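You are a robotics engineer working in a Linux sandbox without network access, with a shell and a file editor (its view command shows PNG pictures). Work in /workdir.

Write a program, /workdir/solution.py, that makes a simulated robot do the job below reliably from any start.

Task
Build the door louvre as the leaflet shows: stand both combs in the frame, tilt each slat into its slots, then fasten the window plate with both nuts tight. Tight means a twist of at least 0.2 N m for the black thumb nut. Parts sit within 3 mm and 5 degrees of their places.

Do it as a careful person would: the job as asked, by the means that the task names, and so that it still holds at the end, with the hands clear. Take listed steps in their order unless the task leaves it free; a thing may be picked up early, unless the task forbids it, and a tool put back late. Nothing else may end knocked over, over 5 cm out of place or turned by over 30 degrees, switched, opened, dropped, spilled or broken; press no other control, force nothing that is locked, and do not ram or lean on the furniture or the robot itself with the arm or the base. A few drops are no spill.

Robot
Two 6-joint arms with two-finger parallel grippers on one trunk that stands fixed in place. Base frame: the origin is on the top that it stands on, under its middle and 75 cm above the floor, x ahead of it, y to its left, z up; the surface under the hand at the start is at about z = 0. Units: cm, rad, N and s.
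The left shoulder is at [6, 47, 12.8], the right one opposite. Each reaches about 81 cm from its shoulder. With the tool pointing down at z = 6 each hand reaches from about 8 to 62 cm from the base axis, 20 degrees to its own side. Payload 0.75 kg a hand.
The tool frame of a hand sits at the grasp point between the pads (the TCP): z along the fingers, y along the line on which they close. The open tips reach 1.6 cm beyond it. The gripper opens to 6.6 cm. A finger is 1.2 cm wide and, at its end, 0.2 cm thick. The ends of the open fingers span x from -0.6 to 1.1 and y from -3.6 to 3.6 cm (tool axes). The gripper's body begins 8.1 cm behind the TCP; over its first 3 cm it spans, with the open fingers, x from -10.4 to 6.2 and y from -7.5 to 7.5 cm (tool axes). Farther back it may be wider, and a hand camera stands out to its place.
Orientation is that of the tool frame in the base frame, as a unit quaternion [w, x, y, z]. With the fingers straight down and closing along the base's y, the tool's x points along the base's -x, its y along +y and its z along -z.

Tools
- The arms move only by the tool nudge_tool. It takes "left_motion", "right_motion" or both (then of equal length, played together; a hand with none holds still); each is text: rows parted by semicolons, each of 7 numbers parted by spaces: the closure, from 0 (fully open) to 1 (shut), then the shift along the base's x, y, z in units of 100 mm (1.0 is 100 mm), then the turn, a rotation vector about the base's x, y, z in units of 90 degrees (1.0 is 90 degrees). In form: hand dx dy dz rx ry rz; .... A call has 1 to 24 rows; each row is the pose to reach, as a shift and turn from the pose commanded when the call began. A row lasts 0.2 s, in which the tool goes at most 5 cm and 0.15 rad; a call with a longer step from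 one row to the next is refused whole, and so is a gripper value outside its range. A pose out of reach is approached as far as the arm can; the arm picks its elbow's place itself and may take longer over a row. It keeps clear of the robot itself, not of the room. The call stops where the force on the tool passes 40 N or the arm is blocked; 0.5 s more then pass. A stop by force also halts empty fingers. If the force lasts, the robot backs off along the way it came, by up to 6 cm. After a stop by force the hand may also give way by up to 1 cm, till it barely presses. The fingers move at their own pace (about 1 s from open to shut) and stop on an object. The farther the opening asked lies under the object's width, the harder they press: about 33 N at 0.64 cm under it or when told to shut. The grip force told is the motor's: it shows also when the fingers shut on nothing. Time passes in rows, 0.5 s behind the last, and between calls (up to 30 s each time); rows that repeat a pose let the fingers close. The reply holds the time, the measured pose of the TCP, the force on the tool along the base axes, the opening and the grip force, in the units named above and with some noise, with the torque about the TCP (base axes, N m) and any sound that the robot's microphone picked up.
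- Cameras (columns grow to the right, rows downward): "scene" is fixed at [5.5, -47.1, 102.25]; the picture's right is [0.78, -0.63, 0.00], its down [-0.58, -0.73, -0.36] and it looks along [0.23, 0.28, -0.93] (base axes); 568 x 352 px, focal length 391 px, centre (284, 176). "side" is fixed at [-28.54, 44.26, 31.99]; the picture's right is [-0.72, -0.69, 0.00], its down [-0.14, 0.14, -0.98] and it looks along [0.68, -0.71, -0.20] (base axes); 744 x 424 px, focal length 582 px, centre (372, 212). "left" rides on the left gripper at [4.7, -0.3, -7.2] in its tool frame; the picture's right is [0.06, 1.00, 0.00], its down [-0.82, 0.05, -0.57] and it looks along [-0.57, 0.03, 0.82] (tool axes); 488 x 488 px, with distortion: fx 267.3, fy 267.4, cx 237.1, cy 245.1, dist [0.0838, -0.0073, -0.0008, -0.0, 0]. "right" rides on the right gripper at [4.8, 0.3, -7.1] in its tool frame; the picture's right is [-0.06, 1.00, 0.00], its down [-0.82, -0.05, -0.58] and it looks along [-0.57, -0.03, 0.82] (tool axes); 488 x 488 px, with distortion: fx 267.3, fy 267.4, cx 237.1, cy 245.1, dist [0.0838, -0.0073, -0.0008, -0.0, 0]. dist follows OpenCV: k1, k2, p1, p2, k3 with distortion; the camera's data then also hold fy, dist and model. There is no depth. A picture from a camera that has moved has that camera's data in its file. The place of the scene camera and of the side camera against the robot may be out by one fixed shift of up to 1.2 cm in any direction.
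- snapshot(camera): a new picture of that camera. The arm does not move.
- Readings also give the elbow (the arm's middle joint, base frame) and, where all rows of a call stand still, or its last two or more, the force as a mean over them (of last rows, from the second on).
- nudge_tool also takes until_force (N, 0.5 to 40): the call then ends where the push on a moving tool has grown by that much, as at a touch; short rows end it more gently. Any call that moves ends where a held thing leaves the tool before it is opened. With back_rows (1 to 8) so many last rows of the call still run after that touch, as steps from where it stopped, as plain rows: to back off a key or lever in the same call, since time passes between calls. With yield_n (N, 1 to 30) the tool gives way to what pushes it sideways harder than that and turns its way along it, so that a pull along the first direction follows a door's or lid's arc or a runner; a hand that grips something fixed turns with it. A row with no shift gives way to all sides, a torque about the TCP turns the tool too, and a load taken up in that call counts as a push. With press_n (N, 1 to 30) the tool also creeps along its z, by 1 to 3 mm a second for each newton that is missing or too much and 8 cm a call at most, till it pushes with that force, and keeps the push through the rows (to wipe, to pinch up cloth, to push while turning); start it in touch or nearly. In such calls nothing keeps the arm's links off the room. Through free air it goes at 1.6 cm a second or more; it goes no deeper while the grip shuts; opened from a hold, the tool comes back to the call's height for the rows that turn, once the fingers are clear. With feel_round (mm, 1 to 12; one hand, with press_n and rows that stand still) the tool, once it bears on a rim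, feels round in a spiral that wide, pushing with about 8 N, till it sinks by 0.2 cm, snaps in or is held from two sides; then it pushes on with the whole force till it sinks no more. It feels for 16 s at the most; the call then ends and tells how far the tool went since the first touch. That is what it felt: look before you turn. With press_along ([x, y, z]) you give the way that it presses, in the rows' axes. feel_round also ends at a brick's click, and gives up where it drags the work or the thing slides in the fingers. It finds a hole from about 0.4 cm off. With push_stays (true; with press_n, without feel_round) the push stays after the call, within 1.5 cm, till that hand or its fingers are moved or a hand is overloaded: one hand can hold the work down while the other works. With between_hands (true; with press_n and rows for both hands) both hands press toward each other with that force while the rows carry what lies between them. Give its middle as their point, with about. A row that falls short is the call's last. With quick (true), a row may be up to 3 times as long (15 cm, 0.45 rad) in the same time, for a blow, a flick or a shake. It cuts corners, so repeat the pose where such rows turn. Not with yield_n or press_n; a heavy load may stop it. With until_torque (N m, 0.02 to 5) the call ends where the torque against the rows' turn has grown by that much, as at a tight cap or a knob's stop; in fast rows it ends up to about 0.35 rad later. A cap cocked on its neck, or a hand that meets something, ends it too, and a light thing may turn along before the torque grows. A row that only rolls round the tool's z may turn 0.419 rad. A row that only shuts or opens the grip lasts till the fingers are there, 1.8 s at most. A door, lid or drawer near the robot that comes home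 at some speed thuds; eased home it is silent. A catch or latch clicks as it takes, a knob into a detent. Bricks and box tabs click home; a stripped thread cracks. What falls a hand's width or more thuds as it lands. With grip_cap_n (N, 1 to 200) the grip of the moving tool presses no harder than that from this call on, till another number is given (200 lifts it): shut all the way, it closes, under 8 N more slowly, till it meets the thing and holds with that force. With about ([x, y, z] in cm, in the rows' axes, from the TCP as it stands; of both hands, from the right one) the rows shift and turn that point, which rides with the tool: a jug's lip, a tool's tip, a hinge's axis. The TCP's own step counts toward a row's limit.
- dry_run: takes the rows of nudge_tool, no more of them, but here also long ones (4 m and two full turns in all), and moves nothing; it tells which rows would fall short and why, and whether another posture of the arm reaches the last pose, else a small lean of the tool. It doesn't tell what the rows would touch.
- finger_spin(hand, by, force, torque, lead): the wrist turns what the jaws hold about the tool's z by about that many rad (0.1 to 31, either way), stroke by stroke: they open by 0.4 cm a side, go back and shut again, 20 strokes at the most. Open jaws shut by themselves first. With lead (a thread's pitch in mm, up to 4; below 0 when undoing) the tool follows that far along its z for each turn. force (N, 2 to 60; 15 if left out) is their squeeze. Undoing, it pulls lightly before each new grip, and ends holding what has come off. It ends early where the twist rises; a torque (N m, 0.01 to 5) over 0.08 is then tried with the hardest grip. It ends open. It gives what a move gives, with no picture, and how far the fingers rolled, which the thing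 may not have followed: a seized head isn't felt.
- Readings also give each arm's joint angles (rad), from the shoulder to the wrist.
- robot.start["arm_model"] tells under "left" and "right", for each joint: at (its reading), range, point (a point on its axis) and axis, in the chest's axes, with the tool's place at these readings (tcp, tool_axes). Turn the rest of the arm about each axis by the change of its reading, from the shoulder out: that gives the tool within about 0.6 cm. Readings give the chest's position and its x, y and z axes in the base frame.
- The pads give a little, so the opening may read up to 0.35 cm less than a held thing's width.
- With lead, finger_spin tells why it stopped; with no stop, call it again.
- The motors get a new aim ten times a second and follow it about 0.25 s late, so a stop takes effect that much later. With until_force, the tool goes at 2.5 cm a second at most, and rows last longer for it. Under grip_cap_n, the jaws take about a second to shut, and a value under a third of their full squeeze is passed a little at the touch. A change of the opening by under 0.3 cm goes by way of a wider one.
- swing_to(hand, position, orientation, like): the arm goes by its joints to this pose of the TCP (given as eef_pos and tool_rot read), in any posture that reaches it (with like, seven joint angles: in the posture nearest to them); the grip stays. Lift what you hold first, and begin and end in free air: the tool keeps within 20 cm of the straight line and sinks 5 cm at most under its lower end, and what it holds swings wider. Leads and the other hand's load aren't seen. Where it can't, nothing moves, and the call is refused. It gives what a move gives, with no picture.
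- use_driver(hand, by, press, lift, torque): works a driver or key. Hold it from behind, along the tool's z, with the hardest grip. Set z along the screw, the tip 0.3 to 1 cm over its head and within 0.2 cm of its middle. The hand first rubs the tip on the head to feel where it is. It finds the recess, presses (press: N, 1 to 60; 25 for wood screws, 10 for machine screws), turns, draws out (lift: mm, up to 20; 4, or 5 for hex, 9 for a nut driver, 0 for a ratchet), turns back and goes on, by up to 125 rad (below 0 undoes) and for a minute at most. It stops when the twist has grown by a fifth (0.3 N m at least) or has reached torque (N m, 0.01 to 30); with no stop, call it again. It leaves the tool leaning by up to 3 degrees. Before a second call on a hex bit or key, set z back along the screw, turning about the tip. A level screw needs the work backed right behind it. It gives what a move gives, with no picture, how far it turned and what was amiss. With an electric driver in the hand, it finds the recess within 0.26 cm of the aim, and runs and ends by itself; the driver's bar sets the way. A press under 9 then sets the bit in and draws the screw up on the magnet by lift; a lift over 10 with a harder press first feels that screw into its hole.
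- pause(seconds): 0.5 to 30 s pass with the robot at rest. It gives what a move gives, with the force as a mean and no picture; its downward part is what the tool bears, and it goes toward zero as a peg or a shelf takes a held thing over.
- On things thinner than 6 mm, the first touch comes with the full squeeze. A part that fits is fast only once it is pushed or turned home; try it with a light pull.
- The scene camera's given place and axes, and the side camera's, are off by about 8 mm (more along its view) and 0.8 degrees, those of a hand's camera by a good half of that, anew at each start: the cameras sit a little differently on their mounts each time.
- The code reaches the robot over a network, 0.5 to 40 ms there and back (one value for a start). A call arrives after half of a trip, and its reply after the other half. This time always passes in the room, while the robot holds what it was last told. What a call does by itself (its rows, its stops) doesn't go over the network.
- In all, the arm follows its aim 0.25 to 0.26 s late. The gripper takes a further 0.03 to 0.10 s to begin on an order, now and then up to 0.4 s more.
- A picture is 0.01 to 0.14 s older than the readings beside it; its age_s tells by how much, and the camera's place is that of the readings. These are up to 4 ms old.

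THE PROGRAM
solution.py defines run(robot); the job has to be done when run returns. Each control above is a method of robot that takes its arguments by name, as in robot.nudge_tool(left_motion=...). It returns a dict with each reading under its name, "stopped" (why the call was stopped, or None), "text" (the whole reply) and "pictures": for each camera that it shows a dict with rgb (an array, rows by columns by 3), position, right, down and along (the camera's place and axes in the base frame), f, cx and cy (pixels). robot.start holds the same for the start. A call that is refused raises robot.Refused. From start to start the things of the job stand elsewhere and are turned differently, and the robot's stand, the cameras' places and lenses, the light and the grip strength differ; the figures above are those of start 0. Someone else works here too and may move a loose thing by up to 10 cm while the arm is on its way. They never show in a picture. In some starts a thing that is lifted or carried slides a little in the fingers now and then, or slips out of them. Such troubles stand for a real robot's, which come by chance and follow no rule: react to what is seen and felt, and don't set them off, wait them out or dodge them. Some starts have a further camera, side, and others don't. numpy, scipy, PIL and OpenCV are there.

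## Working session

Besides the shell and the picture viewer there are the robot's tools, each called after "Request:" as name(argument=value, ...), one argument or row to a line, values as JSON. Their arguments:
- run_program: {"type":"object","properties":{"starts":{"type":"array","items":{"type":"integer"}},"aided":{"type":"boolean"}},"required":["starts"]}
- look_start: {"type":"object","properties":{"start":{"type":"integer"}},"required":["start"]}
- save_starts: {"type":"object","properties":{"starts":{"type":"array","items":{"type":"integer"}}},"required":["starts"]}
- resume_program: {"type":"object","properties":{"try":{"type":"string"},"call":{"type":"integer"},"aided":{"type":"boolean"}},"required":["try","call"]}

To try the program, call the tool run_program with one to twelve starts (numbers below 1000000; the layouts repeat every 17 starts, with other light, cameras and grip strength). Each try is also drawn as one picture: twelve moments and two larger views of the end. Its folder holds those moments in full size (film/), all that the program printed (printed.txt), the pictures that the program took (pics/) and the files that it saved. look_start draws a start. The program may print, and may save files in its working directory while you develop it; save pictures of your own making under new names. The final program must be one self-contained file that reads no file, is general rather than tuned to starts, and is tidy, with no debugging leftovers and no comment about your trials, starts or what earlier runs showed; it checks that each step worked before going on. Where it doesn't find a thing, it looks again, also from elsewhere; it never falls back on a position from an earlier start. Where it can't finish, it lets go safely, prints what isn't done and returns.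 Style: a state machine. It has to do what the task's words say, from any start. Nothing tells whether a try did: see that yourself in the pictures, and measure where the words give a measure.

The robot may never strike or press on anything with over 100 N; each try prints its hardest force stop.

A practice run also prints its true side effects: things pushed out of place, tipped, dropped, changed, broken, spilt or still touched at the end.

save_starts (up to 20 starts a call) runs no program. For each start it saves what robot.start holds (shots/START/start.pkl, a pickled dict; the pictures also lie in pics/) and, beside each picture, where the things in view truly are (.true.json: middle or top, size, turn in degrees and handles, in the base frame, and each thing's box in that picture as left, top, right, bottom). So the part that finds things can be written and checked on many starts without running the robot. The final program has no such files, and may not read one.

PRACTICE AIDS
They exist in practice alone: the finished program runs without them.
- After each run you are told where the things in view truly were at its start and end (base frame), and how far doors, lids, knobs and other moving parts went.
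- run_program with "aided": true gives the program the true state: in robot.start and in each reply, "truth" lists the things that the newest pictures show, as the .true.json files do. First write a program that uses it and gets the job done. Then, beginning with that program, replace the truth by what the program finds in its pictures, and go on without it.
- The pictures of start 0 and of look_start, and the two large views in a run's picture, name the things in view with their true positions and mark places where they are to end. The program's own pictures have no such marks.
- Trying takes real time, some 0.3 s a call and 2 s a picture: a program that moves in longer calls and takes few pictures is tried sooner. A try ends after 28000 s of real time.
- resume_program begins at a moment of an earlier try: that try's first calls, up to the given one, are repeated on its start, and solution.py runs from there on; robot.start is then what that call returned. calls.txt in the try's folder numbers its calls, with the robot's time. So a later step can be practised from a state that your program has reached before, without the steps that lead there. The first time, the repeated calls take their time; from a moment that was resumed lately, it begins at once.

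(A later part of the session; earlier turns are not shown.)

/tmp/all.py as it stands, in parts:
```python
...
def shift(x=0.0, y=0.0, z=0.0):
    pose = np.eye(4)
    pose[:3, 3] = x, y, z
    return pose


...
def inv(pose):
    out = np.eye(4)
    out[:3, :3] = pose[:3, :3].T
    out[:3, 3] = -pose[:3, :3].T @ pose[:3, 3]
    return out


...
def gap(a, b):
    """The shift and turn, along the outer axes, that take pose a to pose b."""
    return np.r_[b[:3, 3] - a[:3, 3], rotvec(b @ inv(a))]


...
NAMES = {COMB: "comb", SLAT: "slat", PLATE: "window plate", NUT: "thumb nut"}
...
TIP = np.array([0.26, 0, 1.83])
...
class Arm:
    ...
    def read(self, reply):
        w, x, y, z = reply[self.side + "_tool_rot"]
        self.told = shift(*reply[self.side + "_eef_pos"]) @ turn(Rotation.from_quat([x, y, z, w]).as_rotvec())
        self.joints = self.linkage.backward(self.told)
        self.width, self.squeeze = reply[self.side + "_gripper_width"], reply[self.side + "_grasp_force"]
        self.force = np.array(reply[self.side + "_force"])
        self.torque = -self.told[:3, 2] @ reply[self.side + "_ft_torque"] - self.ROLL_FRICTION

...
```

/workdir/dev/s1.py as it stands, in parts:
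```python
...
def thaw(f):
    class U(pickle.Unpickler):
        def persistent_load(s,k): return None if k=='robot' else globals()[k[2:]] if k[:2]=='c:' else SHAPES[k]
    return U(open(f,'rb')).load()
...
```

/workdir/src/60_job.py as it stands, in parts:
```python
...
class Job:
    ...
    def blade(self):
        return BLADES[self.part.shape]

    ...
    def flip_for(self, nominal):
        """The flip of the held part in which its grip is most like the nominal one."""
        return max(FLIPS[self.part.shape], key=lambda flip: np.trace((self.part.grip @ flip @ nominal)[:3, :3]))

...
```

```bash
cd /workdir/dev; cat s1.py; cat build.py; cat ed.py; cat ../src/12_kit.py
```

```text
from lib import *
import json,io
SHAPES=dict(COMB=COMB,SLAT=SLAT,PLATE=PLATE,NUT=NUT,FRAME=FRAME,BOARD=BOARD)
def thaw(f):
    class U(pickle.Unpickler):
        def persistent_load(s,k): return None if k=='robot' else globals()[k[2:]] if k[:2]=='c:' else SHAPES[k]
    return U(open(f,'rb')).load()
def views(run):
    """(bench, view) for each saved look"""
    pics={s:[] for s in 'lr'}
    for f in sorted(glob.glob('/workdir/runs/%s/pics/*_left.json'%run)+glob.glob('/workdir/runs/%s/pics/*_right.json'%run)):
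        pics['l' if 'left' in f[-10:] else 'r'].append((f,json.load(open(f))))
    for f in sorted(glob.glob('/workdir/runs/%s/v*.pkl'%run)):
        def get(f=f):
            d=thaw(f); b=d['bench']; arm=b.body.left if f[-5]=='l' else b.body.right
            want=(arm.told@arm.calibration.nominal_mount)
            g,j=min(pics[f[-5]],key=lambda p:np.linalg.norm(np.array(p[1]['position'])-want[:3,3])+10*np.linalg.norm(np.array(p[1]['along'])-want[:3,2])+10*np.linalg.norm(np.array(p[1]['right'])-want[:3,0]))
            j=dict(j,rgb=cv2.imread(g[:-4]+'png')[:,:,::-1]); v=View(j); v.camera=d['camera']
            for h in b.body.arms: block_fingers(v,inv(h.pose)@v.camera,h.width)
            return b,v
        yield os.path.basename(f)[:-4],get
if __name__=='__main__':
  ims=[]
  for run,names in (('008_start3',('v001r','v005r','v008r','v011r','v013r','v007l')),):
    for name,get in views(run):
        if name not in names: continue
        b,v=get(); K=shift(36.2,-24.5)@inv(b.board.pose); B=[]
        for i in (2,3,5,7,14):
            p=b.parts[i]; old=p.pose; p.pose=None; t=time.time(); F=Finder(b,v,p); r=F.find()
            seen=old is not None and v.shows(carry(inv(v.camera)@old,p.shape.table[:,:3])).mean()
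            print(name,i,'%.1fs'%(time.time()-t),'inview %.2f'%seen,['%.2f/%.2f %s %d'%(m,sh,np.round(carry(K,P[:3,3]),1),np.degrees(np.arccos(min(1,P[2,2])))) for m,P,sh in r[:3]], None if old is None else np.round(carry(K,old[:3,3]),1)); p.pose=old
            if r: B.append((p.shape,inv(v.camera)@r[0][1]))
        ims.append(draw(v,B,sc=1,text=name))
  mont(ims,'/workdir/v/a.png',3)
import glob,sys,re,base64,zlib
s=''.join(open(f).read() for f in sorted(glob.glob('/workdir/src/*.py')))
args=sys.argv[1:]; res=None
for a in list(args):
    if ':' in a:
        t,n=a.split(':'); args.remove(a)
        res=(int(n),base64.b64encode(zlib.compress(open(glob.glob('/workdir/runs/%s*/s%03d.pkl'%(t,int(n)))[0],'rb').read())).decode())
if args:
    states=[m for m in re.findall(r'\n    def (\w+)\(self(?:, trouble)?\)',s[s.index('class Job'):]) if re.search(r'self\.%s\b(?!\()'%m,s) and m not in ('seat','blade','picks') or m in ('recover','locate')]
    s+='\n\nSTATES=%r\nRESUME=%r\n'%(states,res)
for f in args: s+='\n\n'+open('/workdir/dev/'+f).read()
open('/workdir/solution.py','w').write(s); compile(s,'s','exec'); print(len(s.splitlines()),'lines')
def sub(f,a,b,n=1):
    f='/workdir/'+f; s=open(f).read(); assert s.count(a)>=1,(f,a); assert n==0 or s.count(a)==n,(f,a,s.count(a)); open(f,'w').write(s.replace(a,b))
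def between(f,a,b,new):
    f='/workdir/'+f; s=open(f).read(); i=s.index(a); j=s.index(b,i) if b else len(s); open(f,'w').write(s[:i]+new+s[j:])
H,SH,K,V,A,B,S,G,J=['src/'+n+'.py' for n in '00_head 10_shapes 12_kit 20_vision 30_arm 40_bench 45_search 50_grips 60_job'.split()]

# A comb's x runs to the right as the leaflet shows it, its y to the teeth. A slat's x runs along
# it, as does the plate's. The frame's origin is under its middle, with the yellow mark at -x.
COMB_HALF = (11.55, 2.2)
SLOTS, SLOT_PITCH, SLOT_LEAN = 9, 2.15, 50.0
SLOT_FOOT = np.array([-7.51, -0.18])
SLOT_WAY = np.array([-np.cos(SLOT_LEAN * DEG), np.sin(SLOT_LEAN * DEG)])
SLAT_HALF, TAB_HALF = (5.35, 1.8), 1.1
BAR = (4.0, 6.2)
GROOVE, FLOOR, WALL_TOP = 4.75, 0.4, 4.8
STUD, STUD_TOP = 11.8, 6.1
NUT_RADIUS, WHEEL, NUT_FOOT, THREADED = 1.29, 1.0, 1.0, 0.6
BOARD_HALF, BOARD_TOP = (14.42, 39.95), 1.2

# Where the kitting board holds its parts, from its middle on the table.
COMB_RESTS = [shift(-11.2, 0, 2.85) @ rz(-90), shift(0, -34.5, 2.85)]
SLAT_RESTS = [shift(-5.0, 0, 2.8) @ rz(90)] + [shift(x, 18.0 + 6.2 * row, 2.8)
                                               for row in range(4) for x in (-6.4, 7.4)]
PLATE_REST = shift(0, -22.8, 2.8)
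FRAME_REST = shift(6.2, 0, BOARD_TOP)

# Where they belong in the frame, in the leaflet's order.
COMB_SEATS = [shift(x, 0, 2.6) @ axes(-EY, EZ, -EX) for x in (GROOVE, -GROOVE)]
SLAT_SEATS = [shift(0, 8.22 - SLOT_PITCH * slot, 3.26) @ rx(SLOT_LEAN) for slot in range(SLOTS)]
PLATE_SEAT = shift(z=WALL_TOP + 0.1) @ rz(90)
NUT_SEATS = [shift(0, y, WALL_TOP + 0.2 + NUT_FOOT) for y in (STUD, -STUD)]


def make_comb():
    length, height = COMB_HALF
    side = np.array([SLOT_WAY[1], -SLOT_WAY[0]]) * 0.16

    def rim(start, y):
        return start + SLOT_WAY * (y - start[1]) / SLOT_WAY[1]

    loop = [(-length, 0.4 - height), (0.3 - length, -height), (length - 0.3, -height),
            (length, 0.4 - height), (length, height)]
    for slot in reversed(range(SLOTS)):
        foot = SLOT_FOOT + (slot * SLOT_PITCH, 0)
        right, left = foot + side, foot - side
        loop += [rim(right, height) + (0.14, 0), rim(right, height - 0.3), right,
                 left, rim(left, height - 0.51), rim(left, height) - (0.38, 0)]
    comb = Shape(blue=True)
    comb.prism([loop + [(-length, height)]], -0.15, 0.15)
    return comb


def make_slat():
    slat = Shape()
    slat.prism([fourfold([(5.35, 0.9), (5.15, 1.1), (4.5, 1.1), (4.5, 1.4), (4.1, 1.8)])],
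               -0.1, 0.1, step=0.2)
    return slat


def make_plate():
    plate = Shape()
    rim = fourfold([(13.1, 3.0), (12.7, 3.4), (12.4, 3.4), (12.4, 4.8), (11.0, 4.8), (11.0, 5.6), (10.4, 6.2)])
    holes = [disc(x, 0, 0.35)[::-1] for x in (-STUD, STUD)]
    plate.prism([rim, box(-10, 10, -BAR[0], BAR[0])[::-1]] + holes, -0.1, 0.1)
    return plate


def make_frame():
    frame = Shape()
    frame.prism([box(-7, 7, -13.1, 13.1), box(-4.2, 4.2, -10.4, 10.4)[::-1]], 0, FLOOR, foot=False, step=0.4)
    mark = box(-6.8, -5.5, -4, 4)
    for a, b in zip(mark, mark[1:] + mark[:1]):
        frame.edge([*a, FLOOR], [*b, FLOOR], EZ, EZ)
    half, inner, outer = 6.2, 10.8, 12.8
    top = [(-half, inner)]
    for x in (-GROOVE, GROOVE):
        top += [(x - 0.38, inner), (x - 0.38, 11.6), (x + 0.38, 11.6), (x + 0.38, inner)]
    top += [(half, inner), (half, outer), (-half, outer)]
    for end in (rz(0), rz(180)):
        def edge(*vectors):
            frame.edge(*carry(end, vectors), step=0.25)

        for a, b in zip(top, top[1:] + top[:1]):
            edge([*a, WALL_TOP], [*b, WALL_TOP], EZ, unit([b[1] - a[1], a[0] - b[0], 0]))
        for s in (-1, 1):
            edge([s * half, inner, FLOOR], [s * half, inner, WALL_TOP], s * EX, -EY)
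            edge([s * half, outer, FLOOR], [s * half, outer, WALL_TOP], s * EX, EY)
            for x in (s * 0.19 - GROOVE, s * 0.19 + GROOVE):
                edge([x, inner, 1.0], [x, inner, WALL_TOP - 0.45], -EY, -s * EX)
        frame.prism([box(-half, half, inner, outer)], FLOOR, WALL_TOP, end, edges=False)
        frame.prism([disc(0, STUD, 0.3)], WALL_TOP, STUD_TOP, end, foot=False)
    return frame


def make_nut():
    nut = Shape()
    nut.prism([disc(0, 0, NUT_RADIUS, 32)], -WHEEL / 2, WHEEL / 2, step=0.25)
    nut.prism([disc(0, 0, 0.7, 20)], -NUT_FOOT, -WHEEL / 2, step=0.25)
    bore = disc(0, 0, 0.3, 12)
    for a, b in zip(bore, np.roll(bore, -1, 0)):
        for z, face in ((WHEEL / 2, EZ), (-NUT_FOOT, -EZ)):
            nut.edge([*a, z], [*b, z], face, face)
    return nut


def make_board():
    board = Shape()
    x, y = BOARD_HALF
    board.prism([box(-x, x, -y, y)], 0, BOARD_TOP, step=1.0, foot=False)
    blocks = [(rest, 5.7, 1.2) for rest in COMB_RESTS] + [(rest, 3.0, 0.9) for rest in SLAT_RESTS]
    for rest, x, y in blocks + [(PLATE_REST @ shift(x), 0.6, 6.0) for x in (-6.9, 6.9)]:
        board.prism([box(-x, x, -y, y)], -1.6, -0.16, rest, edges=False)
    return board


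def make_leaflet():
    """The room that the leaflet may take up, leaning back behind the board."""
    leaflet = Shape()
    for back in np.arange(0, 12, 0.5):
        leaflet.prism([box(back + 16, 30, -20, 30)], 0, 2.3 * (back + 0.5), edges=False)
    return leaflet


COMB, SLAT, PLATE, NUT = make_comb(), make_slat(), make_plate(), make_nut()
FRAME, BOARD, LEAFLET = make_frame(), make_board(), make_leaflet()
NAMES = {COMB: "comb", SLAT: "slat", PLATE: "window plate", NUT: "thumb nut"}

# The fingers in the tool's frame: the middle of their tips, and hulls of one from its tip's inner face.
TIP = np.array([0.26, 0, 1.83])
FINGER_HULLS = ([(-0.5, 0, 0), (0.5, 0, 0), (0.5, 0.11, 0), (1.3, 2.15, -4.4), (1.45, 0.6, -5.4),
                 (-3.2, 0.7, -7.2), (-3.2, 2.6, -7.2), (1.4, 2.6, -7.2)],
                [(1.3, 0.5, -5.2), (1.3, 2.4, -5.2), (2.35, 0.55, -6.3), (2.35, 2.6, -6.3), (2.3, 0.55, -7.9),
                 (2.3, 2.6, -7.9), (-3.2, 0.7, -7.2), (-3.2, 2.6, -7.2), (-2, 0.7, -9.6), (-2, 4.5, -9.6)])


def on_finger(points, side, width):
    return (np.array(points, float) + (0, width / 2, 0)) * (1, side, 1) + TIP


def hand_points(width):
    """Points on the fingers, the gripper's body and the wrist."""
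    finger = [(-0.5, 0, 0), (0.5, 0.1, 0), (-1.2, 0.3, -2), (0.9, 1.0, -2), (-2.1, 0.5, -4.4), (1.3, 2.15, -4.4),
              (-3.2, 2.6, -7.2), (2.35, 2.6, -6.5)]
    body = [(x, y, z) for x in np.linspace(-10.4, 6.2, 6) for y in np.linspace(-7.5, 7.5, 5) for z in (-8.1, -11.1)]
    wrist = [(x, y, z) for x in (-3, 5) for y in (-3, 3) for z in (-15, -19)]
    return np.vstack([on_finger(finger, -1, width), on_finger(finger, 1, width), body, wrist])


def finger_edges(width):
    """The edges of both fingers that the hand's camera sees."""
    shape = Shape()
    for side in (-1, 1):
        for a, b, step in (((-0.5, 0, 0), (-1.99, 0.4, -4.0), 0.15), ((0.5, 0.11, 0), (0.96, 1.26, -2.5), 0.1),
                           ((-0.5, 0, 0), (0.5, 0, 0), 0.08)):
            shape.edge(*on_finger([a, b], side, width), -EZ, step=step)
    return shape


def block_fingers(view, mount, width):
    """Marks the pixels that a hand's fingers cover; mount is the camera's pose in that hand's frame."""
    mask = np.zeros_like(view.blocked)
    part = np.linspace(0, 1, 30)[None, :, None]
    for side in (-1, 1):
        for hull in FINGER_HULLS:
            points = carry(inv(mount), on_finger(hull, side, width))
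            if points[:, 2].max() < 1:
                continue
            flat = cv2.convexHull((points[:, :2] / np.maximum(points[:, 2:], 0.3)).astype(np.float32))[:, 0]
            rim = (flat[:, None] * (1 - part) + np.roll(flat, -1, 0)[:, None] * part).reshape(-1, 2)
            cv2.fillPoly(mask, [np.round(view.project(np.c_[rim, np.ones(len(rim))])).astype(np.int32)], 1)
    view.blocked |= cv2.dilate(mask, np.ones((7, 7), np.uint8))
```

```bash
cd /workdir/dev; cat > q3.py <<'EOF'
from s1 import *
import re
for run in sorted(glob.glob('/workdir/runs/020_*'))+sorted(glob.glob('/workdir/runs/016_*')):
    t=open(run+'/printed.txt').read()
    print(run)
    for m in re.finditer(r'== gauge call (\d+)',t):
        n=int(m.group(1))+1
        try: job,name=thaw(run+'/s%03d.pkl'%n)
        except Exception as e: print(n,e); continue
        p=job.part; nominal=job.blade.pinched
        off = gap(nominal @ shift(*TIP), inv(p.grip @ job.flip_for(nominal)) @ shift(*TIP))
        print('  ',n,NAMES[p.shape],name,off*np.array([1,1,1,57,57,57]))
EOF
python3 q3.py 2>&1 | head -90
```

```text
/workdir/runs/020_start22
   35 comb stand [0.22 0.08 0.   0.   0.   0.29]
   47 comb stand [ 0.14  0.05  0.    0.    0.   -8.11]
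   80 comb stand [-0.09 -0.19  0.    0.    0.   -0.04]
   115 slat slot [-0.18 -0.05  0.    0.    0.   -0.05]
   147 slat slot [-0.06  0.07  0.    0.    0.    0.09]
   170 slat slot [0.21 0.04 0.   0.   0.   0.32]
   194 slat slot [-0.12 -0.23  0.   -0.    0.   -1.05]
   216 slat slot [-0.19  0.02  0.    0.    0.   -0.1 ]
   241 slat slot [ 0.26 -0.13  0.    0.    0.    0.66]
   265 slat slot [-0.03  0.21  0.    0.   -0.    0.32]
   290 slat slot [0.58 0.11 0.   0.   0.   0.41]
   312 slat slot [ 0.18  0.15  0.    0.   -0.    0.41]
/workdir/runs/020_start24
   34 comb stand [-0.07 -0.22  0.    0.    0.   -0.72]
   69 comb stand [-0.02 -0.08  0.    0.    0.   -0.15]
   81 comb stand [ 0.05 -0.08  0.    0.    0.    4.36]
   112 slat slot [-0.05 -0.3   0.    0.    0.   -0.09]
   143 slat slot [-0.21 -0.27  0.    0.    0.   -0.39]
   167 slat slot [-0.1   0.12  0.    0.    0.    0.24]
   190 slat slot [-0.23 -0.06  0.   -0.    0.   -0.55]
   212 slat slot [ 0.01 -0.03  0.    0.   -0.    0.18]
   236 slat slot [ 0.01  0.05  0.   -0.    0.   -0.04]
   260 slat slot [ 0.2  -0.16  0.    0.    0.   -0.26]
   284 slat slot [ 0.25 -0.15  0.    0.    0.    0.14]
   306 slat slot [ 0.08  0.13  0.    0.   -0.    0.08]
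/workdir/runs/020_start25
   33 comb stand [-0.04 -0.2   0.    0.    0.    0.14]
   64 comb stand [ 0.01 -0.14  0.    0.    0.   -0.02]
   97 slat relay [ 0.02 -0.38  0.    0.    0.   -0.09]
   111 slat slot [ 0.09 -0.16  0.    0.    0.   -0.12]
   142 slat relay [ 0.12 -0.45  0.    0.    0.   -0.07]
   156 slat relay [ 0.09 -0.4   0.    0.    0.    0.24]
   170 slat slot [ 0.18 -0.23  0.    0.    0.    0.35]
   193 slat slot [ 0.12 -0.05  0.    0.    0.    0.41]
   216 slat slot [-0.08 -0.01  0.    0.    0.    0.29]
   239 slat slot [ 0.17 -0.12  0.    0.   -0.    0.06]
   262 slat slot [ 0.28 -0.17  0.    0.    0.    0.22]
   284 slat slot [ 0.19 -0.02 -0.    0.    0.    0.41]
   320 slat slot [ 0.22 -0.22  0.    0.    0.   -0.13]
   342 slat slot [ 0.05 -0.08  0.    0.   -0.    0.23]
/workdir/runs/020_start30
   33 comb stand [ 0.08 -0.27  0.    0.    0.   -0.21]
   65 comb stand [ 0.12  0.04  0.    0.    0.   -0.05]
   98 slat slot [-0.19  0.09  0.    0.    0.   -0.36]
   127 slat slot [0.18 0.05 0.   0.   0.   0.12]
   151 slat slot [-0.14  0.03  0.   -0.    0.   -0.41]
   175 slat slot [0.15 0.01 0.   0.   0.   0.21]
   197 slat slot [-0.05 -0.11  0.    0.   -0.    0.14]
   221 slat slot [ 0.11 -0.17  0.   -0.    0.    0.21]
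   243 slat slot [ 0.01 -0.1   0.    0.   -0.    0.09]
   266 slat slot [0.19 0.04 0.   0.   0.   0.19]
   288 slat slot [ 0.21  0.02 -0.    0.    0.    0.07]
/workdir/runs/016_start19
   33 comb stand [0.05 0.09 0.   0.   0.   0.21]
   66 comb stand [0.05 0.12 0.   0.   0.   0.11]
   98 slat slot [ 0.01  0.02  0.    0.    0.   -0.14]
   129 slat slot [0.14 0.05 0.   0.   0.   0.15]
   152 slat slot [ 0.09 -0.09  0.    0.    0.    0.09]
   175 slat slot [ 0.08  0.05  0.   -0.    0.   -0.29]
   197 slat slot [ 0.46  0.03 -0.    0.   -0.   -0.96]
   220 slat slot [ 0.38 -0.04  0.   -0.    0.   -0.29]
   242 slat slot [ 0.15  0.12  0.    0.   -0.    0.14]
   265 slat slot [0.27 0.08 0.   0.   0.   0.08]
   287 slat slot [ 0.15 -0.02 -0.    0.    0.    0.35]
/workdir/runs/016_start29
   33 comb stand [ 0.12 -0.02  0.    0.    0.    0.27]
   52 comb stand [-0.15  0.71  0.    0.    0.   -0.21]
   85 comb stand [0.24 0.02 0.   0.   0.   0.52]
   117 slat slot [ 0.1  -0.08  0.    0.    0.    0.08]
   146 slat slot [ 0.25 -0.17  0.    0.    0.    0.3 ]
   177 slat slot [0.12 0.   0.   0.   0.   0.21]
   206 slat slot [ 0.1  -0.22  0.    0.    0.    0.28]
   230 slat slot [0.21 0.08 0.   0.   0.   0.17]
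   258 slat slot [ 0.18  0.02 -0.   -0.    0.   -0.37]
   281 slat slot [ 0.03 -0.   -0.    0.    0.    0.12]
   304 slat slot [0.08 0.18 0.   0.   0.   0.01]
   332 slat slot [ 0.01 -0.2  -0.    0.    0.    0.15]
```

```bash
cd /workdir; cat src/10_shapes.py src/20_vision.py; awk 'length>120{print FILENAME":"FNR": "length}' src/*.py; python3 -m pyflakes --version
```

```text
# ---------------------------------------------------------------------------------------------
# The shapes of the kit
# ---------------------------------------------------------------------------------------------

class Shape:
    """A rigid body as points along its edges, and as prisms that hide what lies behind them."""

    CELL = 0.04

    def __init__(self, blue=False):
        self.blue = blue
        self.table = np.zeros((0, 16))
        self.prisms = []

    def edge(self, a, b, face=(0, 0, 0), other=(0, 0, 0), twin=(0, 0, 0), crease=True, step=0.3):
        """Adds an edge between two faces; twin leads to a parallel edge close beside it."""
        a, b = np.asarray(a, float), np.asarray(b, float)
        count = max(1, int(np.linalg.norm(b - a) / step))
        points = a + (np.arange(count)[:, None] + 0.5) / count * (b - a)
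        rest = np.r_[unit(b - a), face, other, twin, float(crease)]
        self.table = np.vstack([self.table, np.c_[points, np.tile(rest, (count, 1))]])

    def prism(self, loops, low, high, pose=np.eye(4), step=0.3, foot=True, edges=True):
        """Adds an outline (anticlockwise, holes clockwise) drawn out from low to high along z."""
        loops = [np.asarray(loop, float) for loop in loops]
        rot, thin = pose[:3, :3], high - low < 0.45
        for loop in loops if edges else []:
            along = unit(np.roll(loop, -1, 0) - loop)
            sides = np.c_[along[:, 1], -along[:, 0], 0 * along[:, 0]] @ rot.T
            for i, (a, b) in enumerate(zip(loop, np.roll(loop, -1, 0))):
                for z, sign in ((high, 1), (low, -1))[:2 if foot else 1]:
                    up = rot[:, 2] * sign
                    self.edge(carry(pose, [*a, z]), carry(pose, [*b, z]), up, sides[i],
                              up * (low - high) * thin, step=step)
                bend = along[i - 1, 0] * along[i, 1] - along[i - 1, 1] * along[i, 0]
                if not thin and bend > 0.1:
                    self.edge(carry(pose, [*a, low]), carry(pose, [*a, high]), sides[i - 1],
                              sides[i], crease=bend > 0.7, step=step)
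        least, most = np.r_[loops[0].min(0), low], np.r_[loops[0].max(0), high]
        mask = np.zeros(((most - least)[1::-1] / self.CELL + 2).astype(int), np.uint8)
        cv2.fillPoly(mask, [np.round((loop - least[:2]) / self.CELL).astype(np.int32)
                            for loop in loops], 1)
        mask = cv2.erode(mask, np.ones((3, 3), np.uint8), borderValue=0)
        self.prisms.append((inv(pose), least + [0, 0, 0.02], most - [0, 0, 0.02], mask > 0))

    def hides(self, eye, points):
        """Which of the points cannot be seen from the eye, all in the shape's frame."""
        hidden = np.zeros(len(points), bool)
        for into, least, most, mask in self.prisms:
            origin = carry(into, eye)
            ray = carry(into, points) - origin + 1e-9
            a, b = (least - origin) / ray, (most - origin) / ray
            enter = np.maximum(np.minimum(a, b).max(1), 0)
            leave = np.minimum(np.maximum(a, b).min(1), 0.994)
            hit = np.flatnonzero((enter < leave) & ~hidden)
            part = enter[hit, None] + (leave - enter)[hit, None] * np.linspace(0.05, 0.95, 6)
            cell = (origin[:2] + part[..., None] * ray[hit, None, :2] - least[:2]) / self.CELL
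            cell = np.clip(np.round(cell).astype(int), 0, np.array(mask.shape[::-1]) - 1)
            hidden[hit] = mask[cell[..., 1], cell[..., 0]].any(1)
        return hidden


class Terrain:
    """The heights of the bodies that stand on the table, each widened by some room to spare."""

    CELL, CORNER, SIZE = 0.2, np.array([-20.0, -100.0]), np.array([550, 850])

    def __init__(self, bodies, spare):
        self.heights = np.zeros(self.SIZE[::-1], np.float32)
        blocks = [carry(pose @ inv(into), list(itertools.product(*zip(least, most))))
                  for shape, pose in bodies for into, least, most, _ in shape.prisms]
        for corners in sorted(blocks, key=lambda corners: corners[:, 2].max()):
            cv2.fillConvexPoly(self.heights, cv2.convexHull(self.cells(corners)), float(corners[:, 2].max()))
        size = 2 * int(round(spare / self.CELL)) + 1
        self.heights = cv2.dilate(self.heights, cv2.getStructuringElement(cv2.MORPH_ELLIPSE, (size, size)))

    def cells(self, points):
        return np.clip(np.round((points[..., :2] - self.CORNER) / self.CELL), 0, self.SIZE - 1).astype(np.int32)

    def under(self, points):
        cells = self.cells(points)
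        return self.heights[cells[..., 1], cells[..., 0]]

    def clearance(self, points):
        return (points[..., 2] - self.under(points)).min(-1)


def box(x0, x1, y0, y1):
    return [(x0, y0), (x1, y0), (x1, y1), (x0, y1)]


def disc(x, y, radius, corners=16):
    angle = np.arange(corners) * 2 * np.pi / corners
    return np.c_[x + radius * np.cos(angle), y + radius * np.sin(angle)]


def fourfold(quarter):
    """An outline from its corners in the first quadrant."""
    q = np.array(quarter, float)
    return np.vstack([q, q[::-1] * (-1, 1), -q, q[::-1] * (1, -1)])


# ---------------------------------------------------------------------------------------------
# Fitting shapes to pictures
# ---------------------------------------------------------------------------------------------

class View:
    """A picture with its lens. Bodies are (shape, pose in the camera's frame)."""

    BINS = 8

    def __init__(self, picture):
        self.rgb = np.asarray(picture["rgb"], np.float32)[..., :3]
        self.size = np.array(self.rgb.shape[1::-1])
        self.told = axes(picture["right"], picture["down"], picture["along"], picture["position"])
        self.focal = np.array([picture["f"], picture.get("fy", picture["f"])], float)
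        self.centre = np.array([picture["cx"], picture["cy"]], float)
        self.dist = np.array(picture.get("dist", np.zeros(5)), float)
        self.soft = cv2.GaussianBlur(self.rgb, (0, 0), 0.7)
        self.light = float(np.percentile(self.soft[::4, ::4, 1], 85)) / 170
        self.blocked = np.zeros(self.rgb.shape[:2], np.uint8)
        red, green, blue = np.log(cv2.GaussianBlur(self.rgb, (0, 0), 1.0) + 8).transpose(2, 0, 1)
        self.is_blue = (blue - green > 0.2) & (blue - red > 0.42)
        self.is_green = (green - red > 0.16) & (green - blue > 0.07)
        grey, warmth = self.soft.mean(2) / self.light, red - blue
        colder = np.percentile(warmth[grey > np.percentile(grey, 70)], 70) - warmth
        self.is_black = ((grey < 50) | ((grey < 100) & (colder > 0.05))) & (np.abs(colder) < 0.28)
        self.nearest = {}

    def project(self, points):
        depth = np.maximum(points[..., 2], 0.05)
        x, y = points[..., 0] / depth, points[..., 1] / depth
        k1, k2, p1, p2, k3 = self.dist
        r = np.minimum(x * x + y * y, 4.0)
        grow = 1 + r * (k1 + r * (k2 + r * k3))
        return np.stack([x * grow + 2 * p1 * x * y + p2 * (r + 2 * x * x),
                         y * grow + p1 * (r + 2 * y * y) + 2 * p2 * x * y], -1) * self.focal + self.centre

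    def rays(self, pixels):
        lens = np.array([[self.focal[0], 0, self.centre[0]], [0, self.focal[1], self.centre[1]], [0, 0, 1]])
        flat = cv2.undistortPoints(np.array(pixels, float).reshape(-1, 1, 2), lens, self.dist)
        return np.c_[flat.reshape(-1, 2), np.ones(len(flat))]

    def at(self, image, pixels):
        index = np.clip(np.round(pixels).astype(int), 0, self.size - 1)
        return image[index[..., 1], index[..., 0]]

    def shows(self, points, margin=3):
        """Which points fall in the picture, clear of the hand's own fingers."""
        pixels = self.project(points)
        inside = ((pixels >= margin) & (pixels < self.size - margin)).all(-1) & (points[..., 2] > 1)
        return inside & (self.at(self.blocked, pixels) == 0)

    def hidden(self, points, bodies):
        hidden = np.zeros(len(points), bool)
        for shape, pose in bodies:
            into = inv(pose)
            hidden |= shape.hides(into[:3, 3], carry(into, points))
        return hidden

    def outline(self, bodies, screens=()):
        """The bodies' visible edges: points, directions, deviations in pixels and body numbers."""
        rows = []
        for number, (shape, pose) in enumerate(bodies):
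            points = carry(pose, shape.table[:, :3])
            table = shape.table[self.shows(points)]
            points = carry(pose, table[:, :3])
            along, face, other, twin = (table[:, i:i + 3] @ pose[:3, :3].T for i in (3, 6, 9, 12))
            sight = unit(points)
            front, beside = (sight * face).sum(1) < 1e-6, (sight * other).sum(1) < 0
            keep = (front != beside) | (front & (table[:, 15] > 0))
            keep &= np.abs((sight * along).sum(1)) < 0.97
            normal = unit(np.cross(sight, along))
            width = np.abs((twin * normal).sum(1)) * self.focal[0] / points[:, 2] * beside
            keep &= front | (width > 2.5) | ~twin.any(1)
            sigma = 0.5 + np.where(width < 3.5, 0.6 * width, 0.5)
            rows.append(np.c_[points, along, sigma, np.full(len(sigma), number),
                              np.full(len(sigma), shape.blue)][keep])
        rows = np.vstack(rows)
        return rows[~self.hidden(rows[:, :3], list(bodies) + list(screens))]

    def linearise(self, rows, pivot):
        """Pixels, edge normals and how the pixels move with a twist in the pivot's frame."""
        points = rows[:, :3]
        pixels = self.project(points)
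        slope = np.stack([(self.project(points + 1e-3 * e) - pixels) * 1e3 for e in np.eye(3)], -1)
        along = unit(np.einsum("nij,nj->ni", slope, rows[:, 3:6]))
        slope = slope @ pivot[:3, :3]
        lever = carry(inv(pivot), points)
        motion = np.concatenate([slope, np.cross(lever[:, None], slope)], -1)
        return pixels, np.c_[-along[:, 1], along[:, 0]], motion

    def nearest_edges(self, blue):
        """For each edge direction and pixel, the nearest edge pixel of that direction."""
        if blue not in self.nearest:
            logs = np.log(cv2.GaussianBlur(self.rgb, (0, 0), 1.0) + 30 * self.light)
            gx, gy = (cv2.Sobel(logs, cv2.CV_32F, *order) * 125 for order in ((1, 0), (0, 1)))
            found = cv2.Canny(gx.astype(np.int16), gy.astype(np.int16), 25, 50, L2gradient=True) > 0
            near_blue = cv2.dilate(self.is_blue.astype(np.uint8), np.ones((5, 5), np.uint8)) > 0
            found &= (self.blocked == 0) & (near_blue | (not blue))
            angle = 0.5 * np.arctan2((2 * gx * gy).sum(2), (gx * gx - gy * gy).sum(2))
            maps = []
            for k in range(self.BINS):
                edges = found & (np.abs(np.sin(angle - k * np.pi / self.BINS)) < 0.36)
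                edges[0, 0] = True
                label = cv2.distanceTransformWithLabels((~edges).astype(np.uint8), cv2.DIST_L2, 3,
                                                        labelType=cv2.DIST_LABEL_PIXEL)[1]
                maps.append(np.argwhere(edges)[:, ::-1].astype(np.int16)[label - 1])
            self.nearest[blue] = np.array(maps)
        return self.nearest[blue]

    def search(self, rows, pivot, cov, tries):
        """Pulls many guesses onto the nearest edges and gives the best distinct twists."""
        rng = np.random.default_rng(0)
        rows = rows[rng.permutation(len(rows))[:260]]
        pixels, normal, motion = self.linearise(rows, pivot)
        across = np.einsum("ni,nij->nj", normal, motion)
        bins = np.round(np.arctan2(normal[:, 1], normal[:, 0]) * self.BINS / np.pi).astype(int) % self.BINS
        kinds = [(self.nearest_edges(blue), rows[:, 8] == blue) for blue in (False, True)
                 if (rows[:, 8] == blue).any()]
        guess = rng.standard_normal((tries, 6)) @ np.linalg.cholesky(cov).T * 1.2
        guess[0] = 0
        prior = np.linalg.inv(cov)
        for reach in (14, 10, 7, 5, 4, 3, 2.5, 2, 2):
            now = pixels + np.einsum("nij,tj->tni", motion, guess)
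            index = np.clip(np.round(now).astype(int), 0, self.size - 1)
            miss = np.zeros_like(now)
            for maps, mine in kinds:
                miss[:, mine] = maps[bins[mine], index[:, mine, 1], index[:, mine, 0]] - now[:, mine]
            near = 1 / (1 + (miss ** 2).sum(2) / reach ** 2) ** 2
            weight = near / (4 * reach ** 2)
            normal_eq = (weight[:, :, None] * across).transpose(0, 2, 1) @ across + prior
            pull = (weight * (miss * normal).sum(2)) @ across - guess @ prior
            guess = guess + np.linalg.solve(normal_eq, pull[..., None])[..., 0]
        score = near.mean(1) - 0.004 * ((guess @ prior) * guess).sum(1)
        best = []
        for i in np.argsort(-score):
            if len(best) == 3 or score[i] < score.max() - 0.12:
                break
            if all(np.abs(across @ (guess[i] - other)).max() > 4 for other in best):
                best.append(guess[i])
        return best

    def edge_offsets(self, pixels, normal, reach):
        """How far along each normal the nearest clear edge lies; NaN where there is none."""
        steps = np.arange(-reach - 1.5, reach + 1.6, 0.5)
        profile = 0
        for side in (-1.0, 0.0, 1.0):
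            grid = (pixels + side * normal[:, ::-1] * (1, -1))[:, None] + steps[:, None] * normal[:, None]
            grid = grid.astype(np.float32)
            profile = profile + cv2.remap(self.soft, grid[..., 0], grid[..., 1], cv2.INTER_LINEAR,
                                          borderMode=cv2.BORDER_REPLICATE) / 3
        slope = np.linalg.norm(profile[:, 4:] - profile[:, :-4], axis=2)
        contrast = slope / (profile[:, 2:-2].mean(2) + 40 * self.light)
        left, mid, right = slope[:, :-2], slope[:, 1:-1], slope[:, 2:]
        peak = (mid >= left) & (mid > right) & (contrast[:, 1:-1] > 0.09)
        offset = steps[3:-3] + 0.25 * (left - right) / np.minimum(left - 2 * mid + right, -1e-6)
        merit = np.where(peak, np.sqrt(np.minimum(contrast[:, 1:-1], 0.6)) / (1 + (offset / reach) ** 2 * 3), 0)
        pick = np.arange(len(pixels)), merit.argmax(1)
        return np.where(merit[pick] > 0, offset[pick], np.nan)

    def refine(self, bodies, screens, pivot, cov, six):
        """Sub-pixel fit from a close guess."""
        prior = np.linalg.inv(cov)
        fit = Fit(pivot, len(bodies))
        for stage, reach in enumerate((4, 3, 2, 2)):
            change = pivot @ twist(six) @ inv(pivot)
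            if stage % 2 == 0:
                rows = self.outline([(shape, change @ pose) for shape, pose in bodies], screens)
                if len(rows) < 12:
                    return fit
                back = inv(change)
                points, along = carry(back, rows[:, :3]), rows[:, 3:6] @ back[:3, :3].T
            rows[:, :3], rows[:, 3:6] = carry(change, points), along @ change[:3, :3].T
            pixels, normal, motion = self.linearise(rows, pivot @ shift(*six[:3]))
            across = np.einsum("ni,nij->nj", normal, motion)
            offset = self.edge_offsets(pixels, normal, reach)
            seen, offset, step = ~np.isnan(offset), np.nan_to_num(offset), np.zeros(6)
            for _ in range(4):
                miss = (offset - across @ step) / (rows[:, 6] * reach * 0.6)
                weight = seen / (1 + miss ** 2) ** 2 / rows[:, 6] ** 2 / 4
                information = (across * weight[:, None]).T @ across
                step = np.linalg.solve(information + prior, across.T @ (weight * offset) - prior @ six)
            six = untwist(moved(twist(six), step))
        good = seen & (np.abs(offset - across @ step) < 0.5 + rows[:, 6])
        owner = rows[:, 7].astype(int)
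        fit.six, fit.pose, fit.information = six, pivot @ twist(six), information
        fit.visible = np.bincount(owner, minlength=len(bodies))
        fit.matched = np.bincount(owner, good, minlength=len(bodies))
        fit.share, fit.surprise = good.mean(), float(six @ prior @ six)
        fit.cov = np.linalg.inv(information + prior)
        return fit

    def fit(self, bodies, pivot, cov, screens=(), tries=60):
        """Moves the bodies as one, by a twist of this covariance in the pivot's frame, onto the edges."""
        rows = self.outline(bodies, screens)
        if len(rows) < 12:
            return Fit(pivot, len(bodies))
        guesses = self.search(rows, pivot, cov, tries) if tries else [np.zeros(6)]
        fits = [self.refine(bodies, screens, pivot, cov, six) for six in guesses]
        return max(fits, key=lambda fit: fit.matched.sum() / max(fit.visible.sum(), 0.7 * len(rows))
                   - 0.003 * fit.surprise)


class Fit:
    """The outcome of a fit: the pivot's new pose, and how many edge points agree with it."""

    def __init__(self, pose, bodies):
        self.pose, self.six = pose, np.zeros(6)
        self.information, self.cov = np.zeros((6, 6)), np.eye(6)
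        self.visible, self.matched = np.zeros(bodies), np.zeros(bodies)
        self.share, self.surprise = 0.0, 0.0

    def good(self, share=0.55, points=30):
        return self.share >= share and self.matched.sum() >= points

src/30_arm.py:392: 121
src/45_search.py:46: 122
src/45_search.py:60: 123
src/60_job.py:108: 123
src/60_job.py:126: 123
src/60_job.py:266: 130
src/60_job.py:392: 123
src/60_job.py:557: 123
python3.13: No module named pyflakes
```

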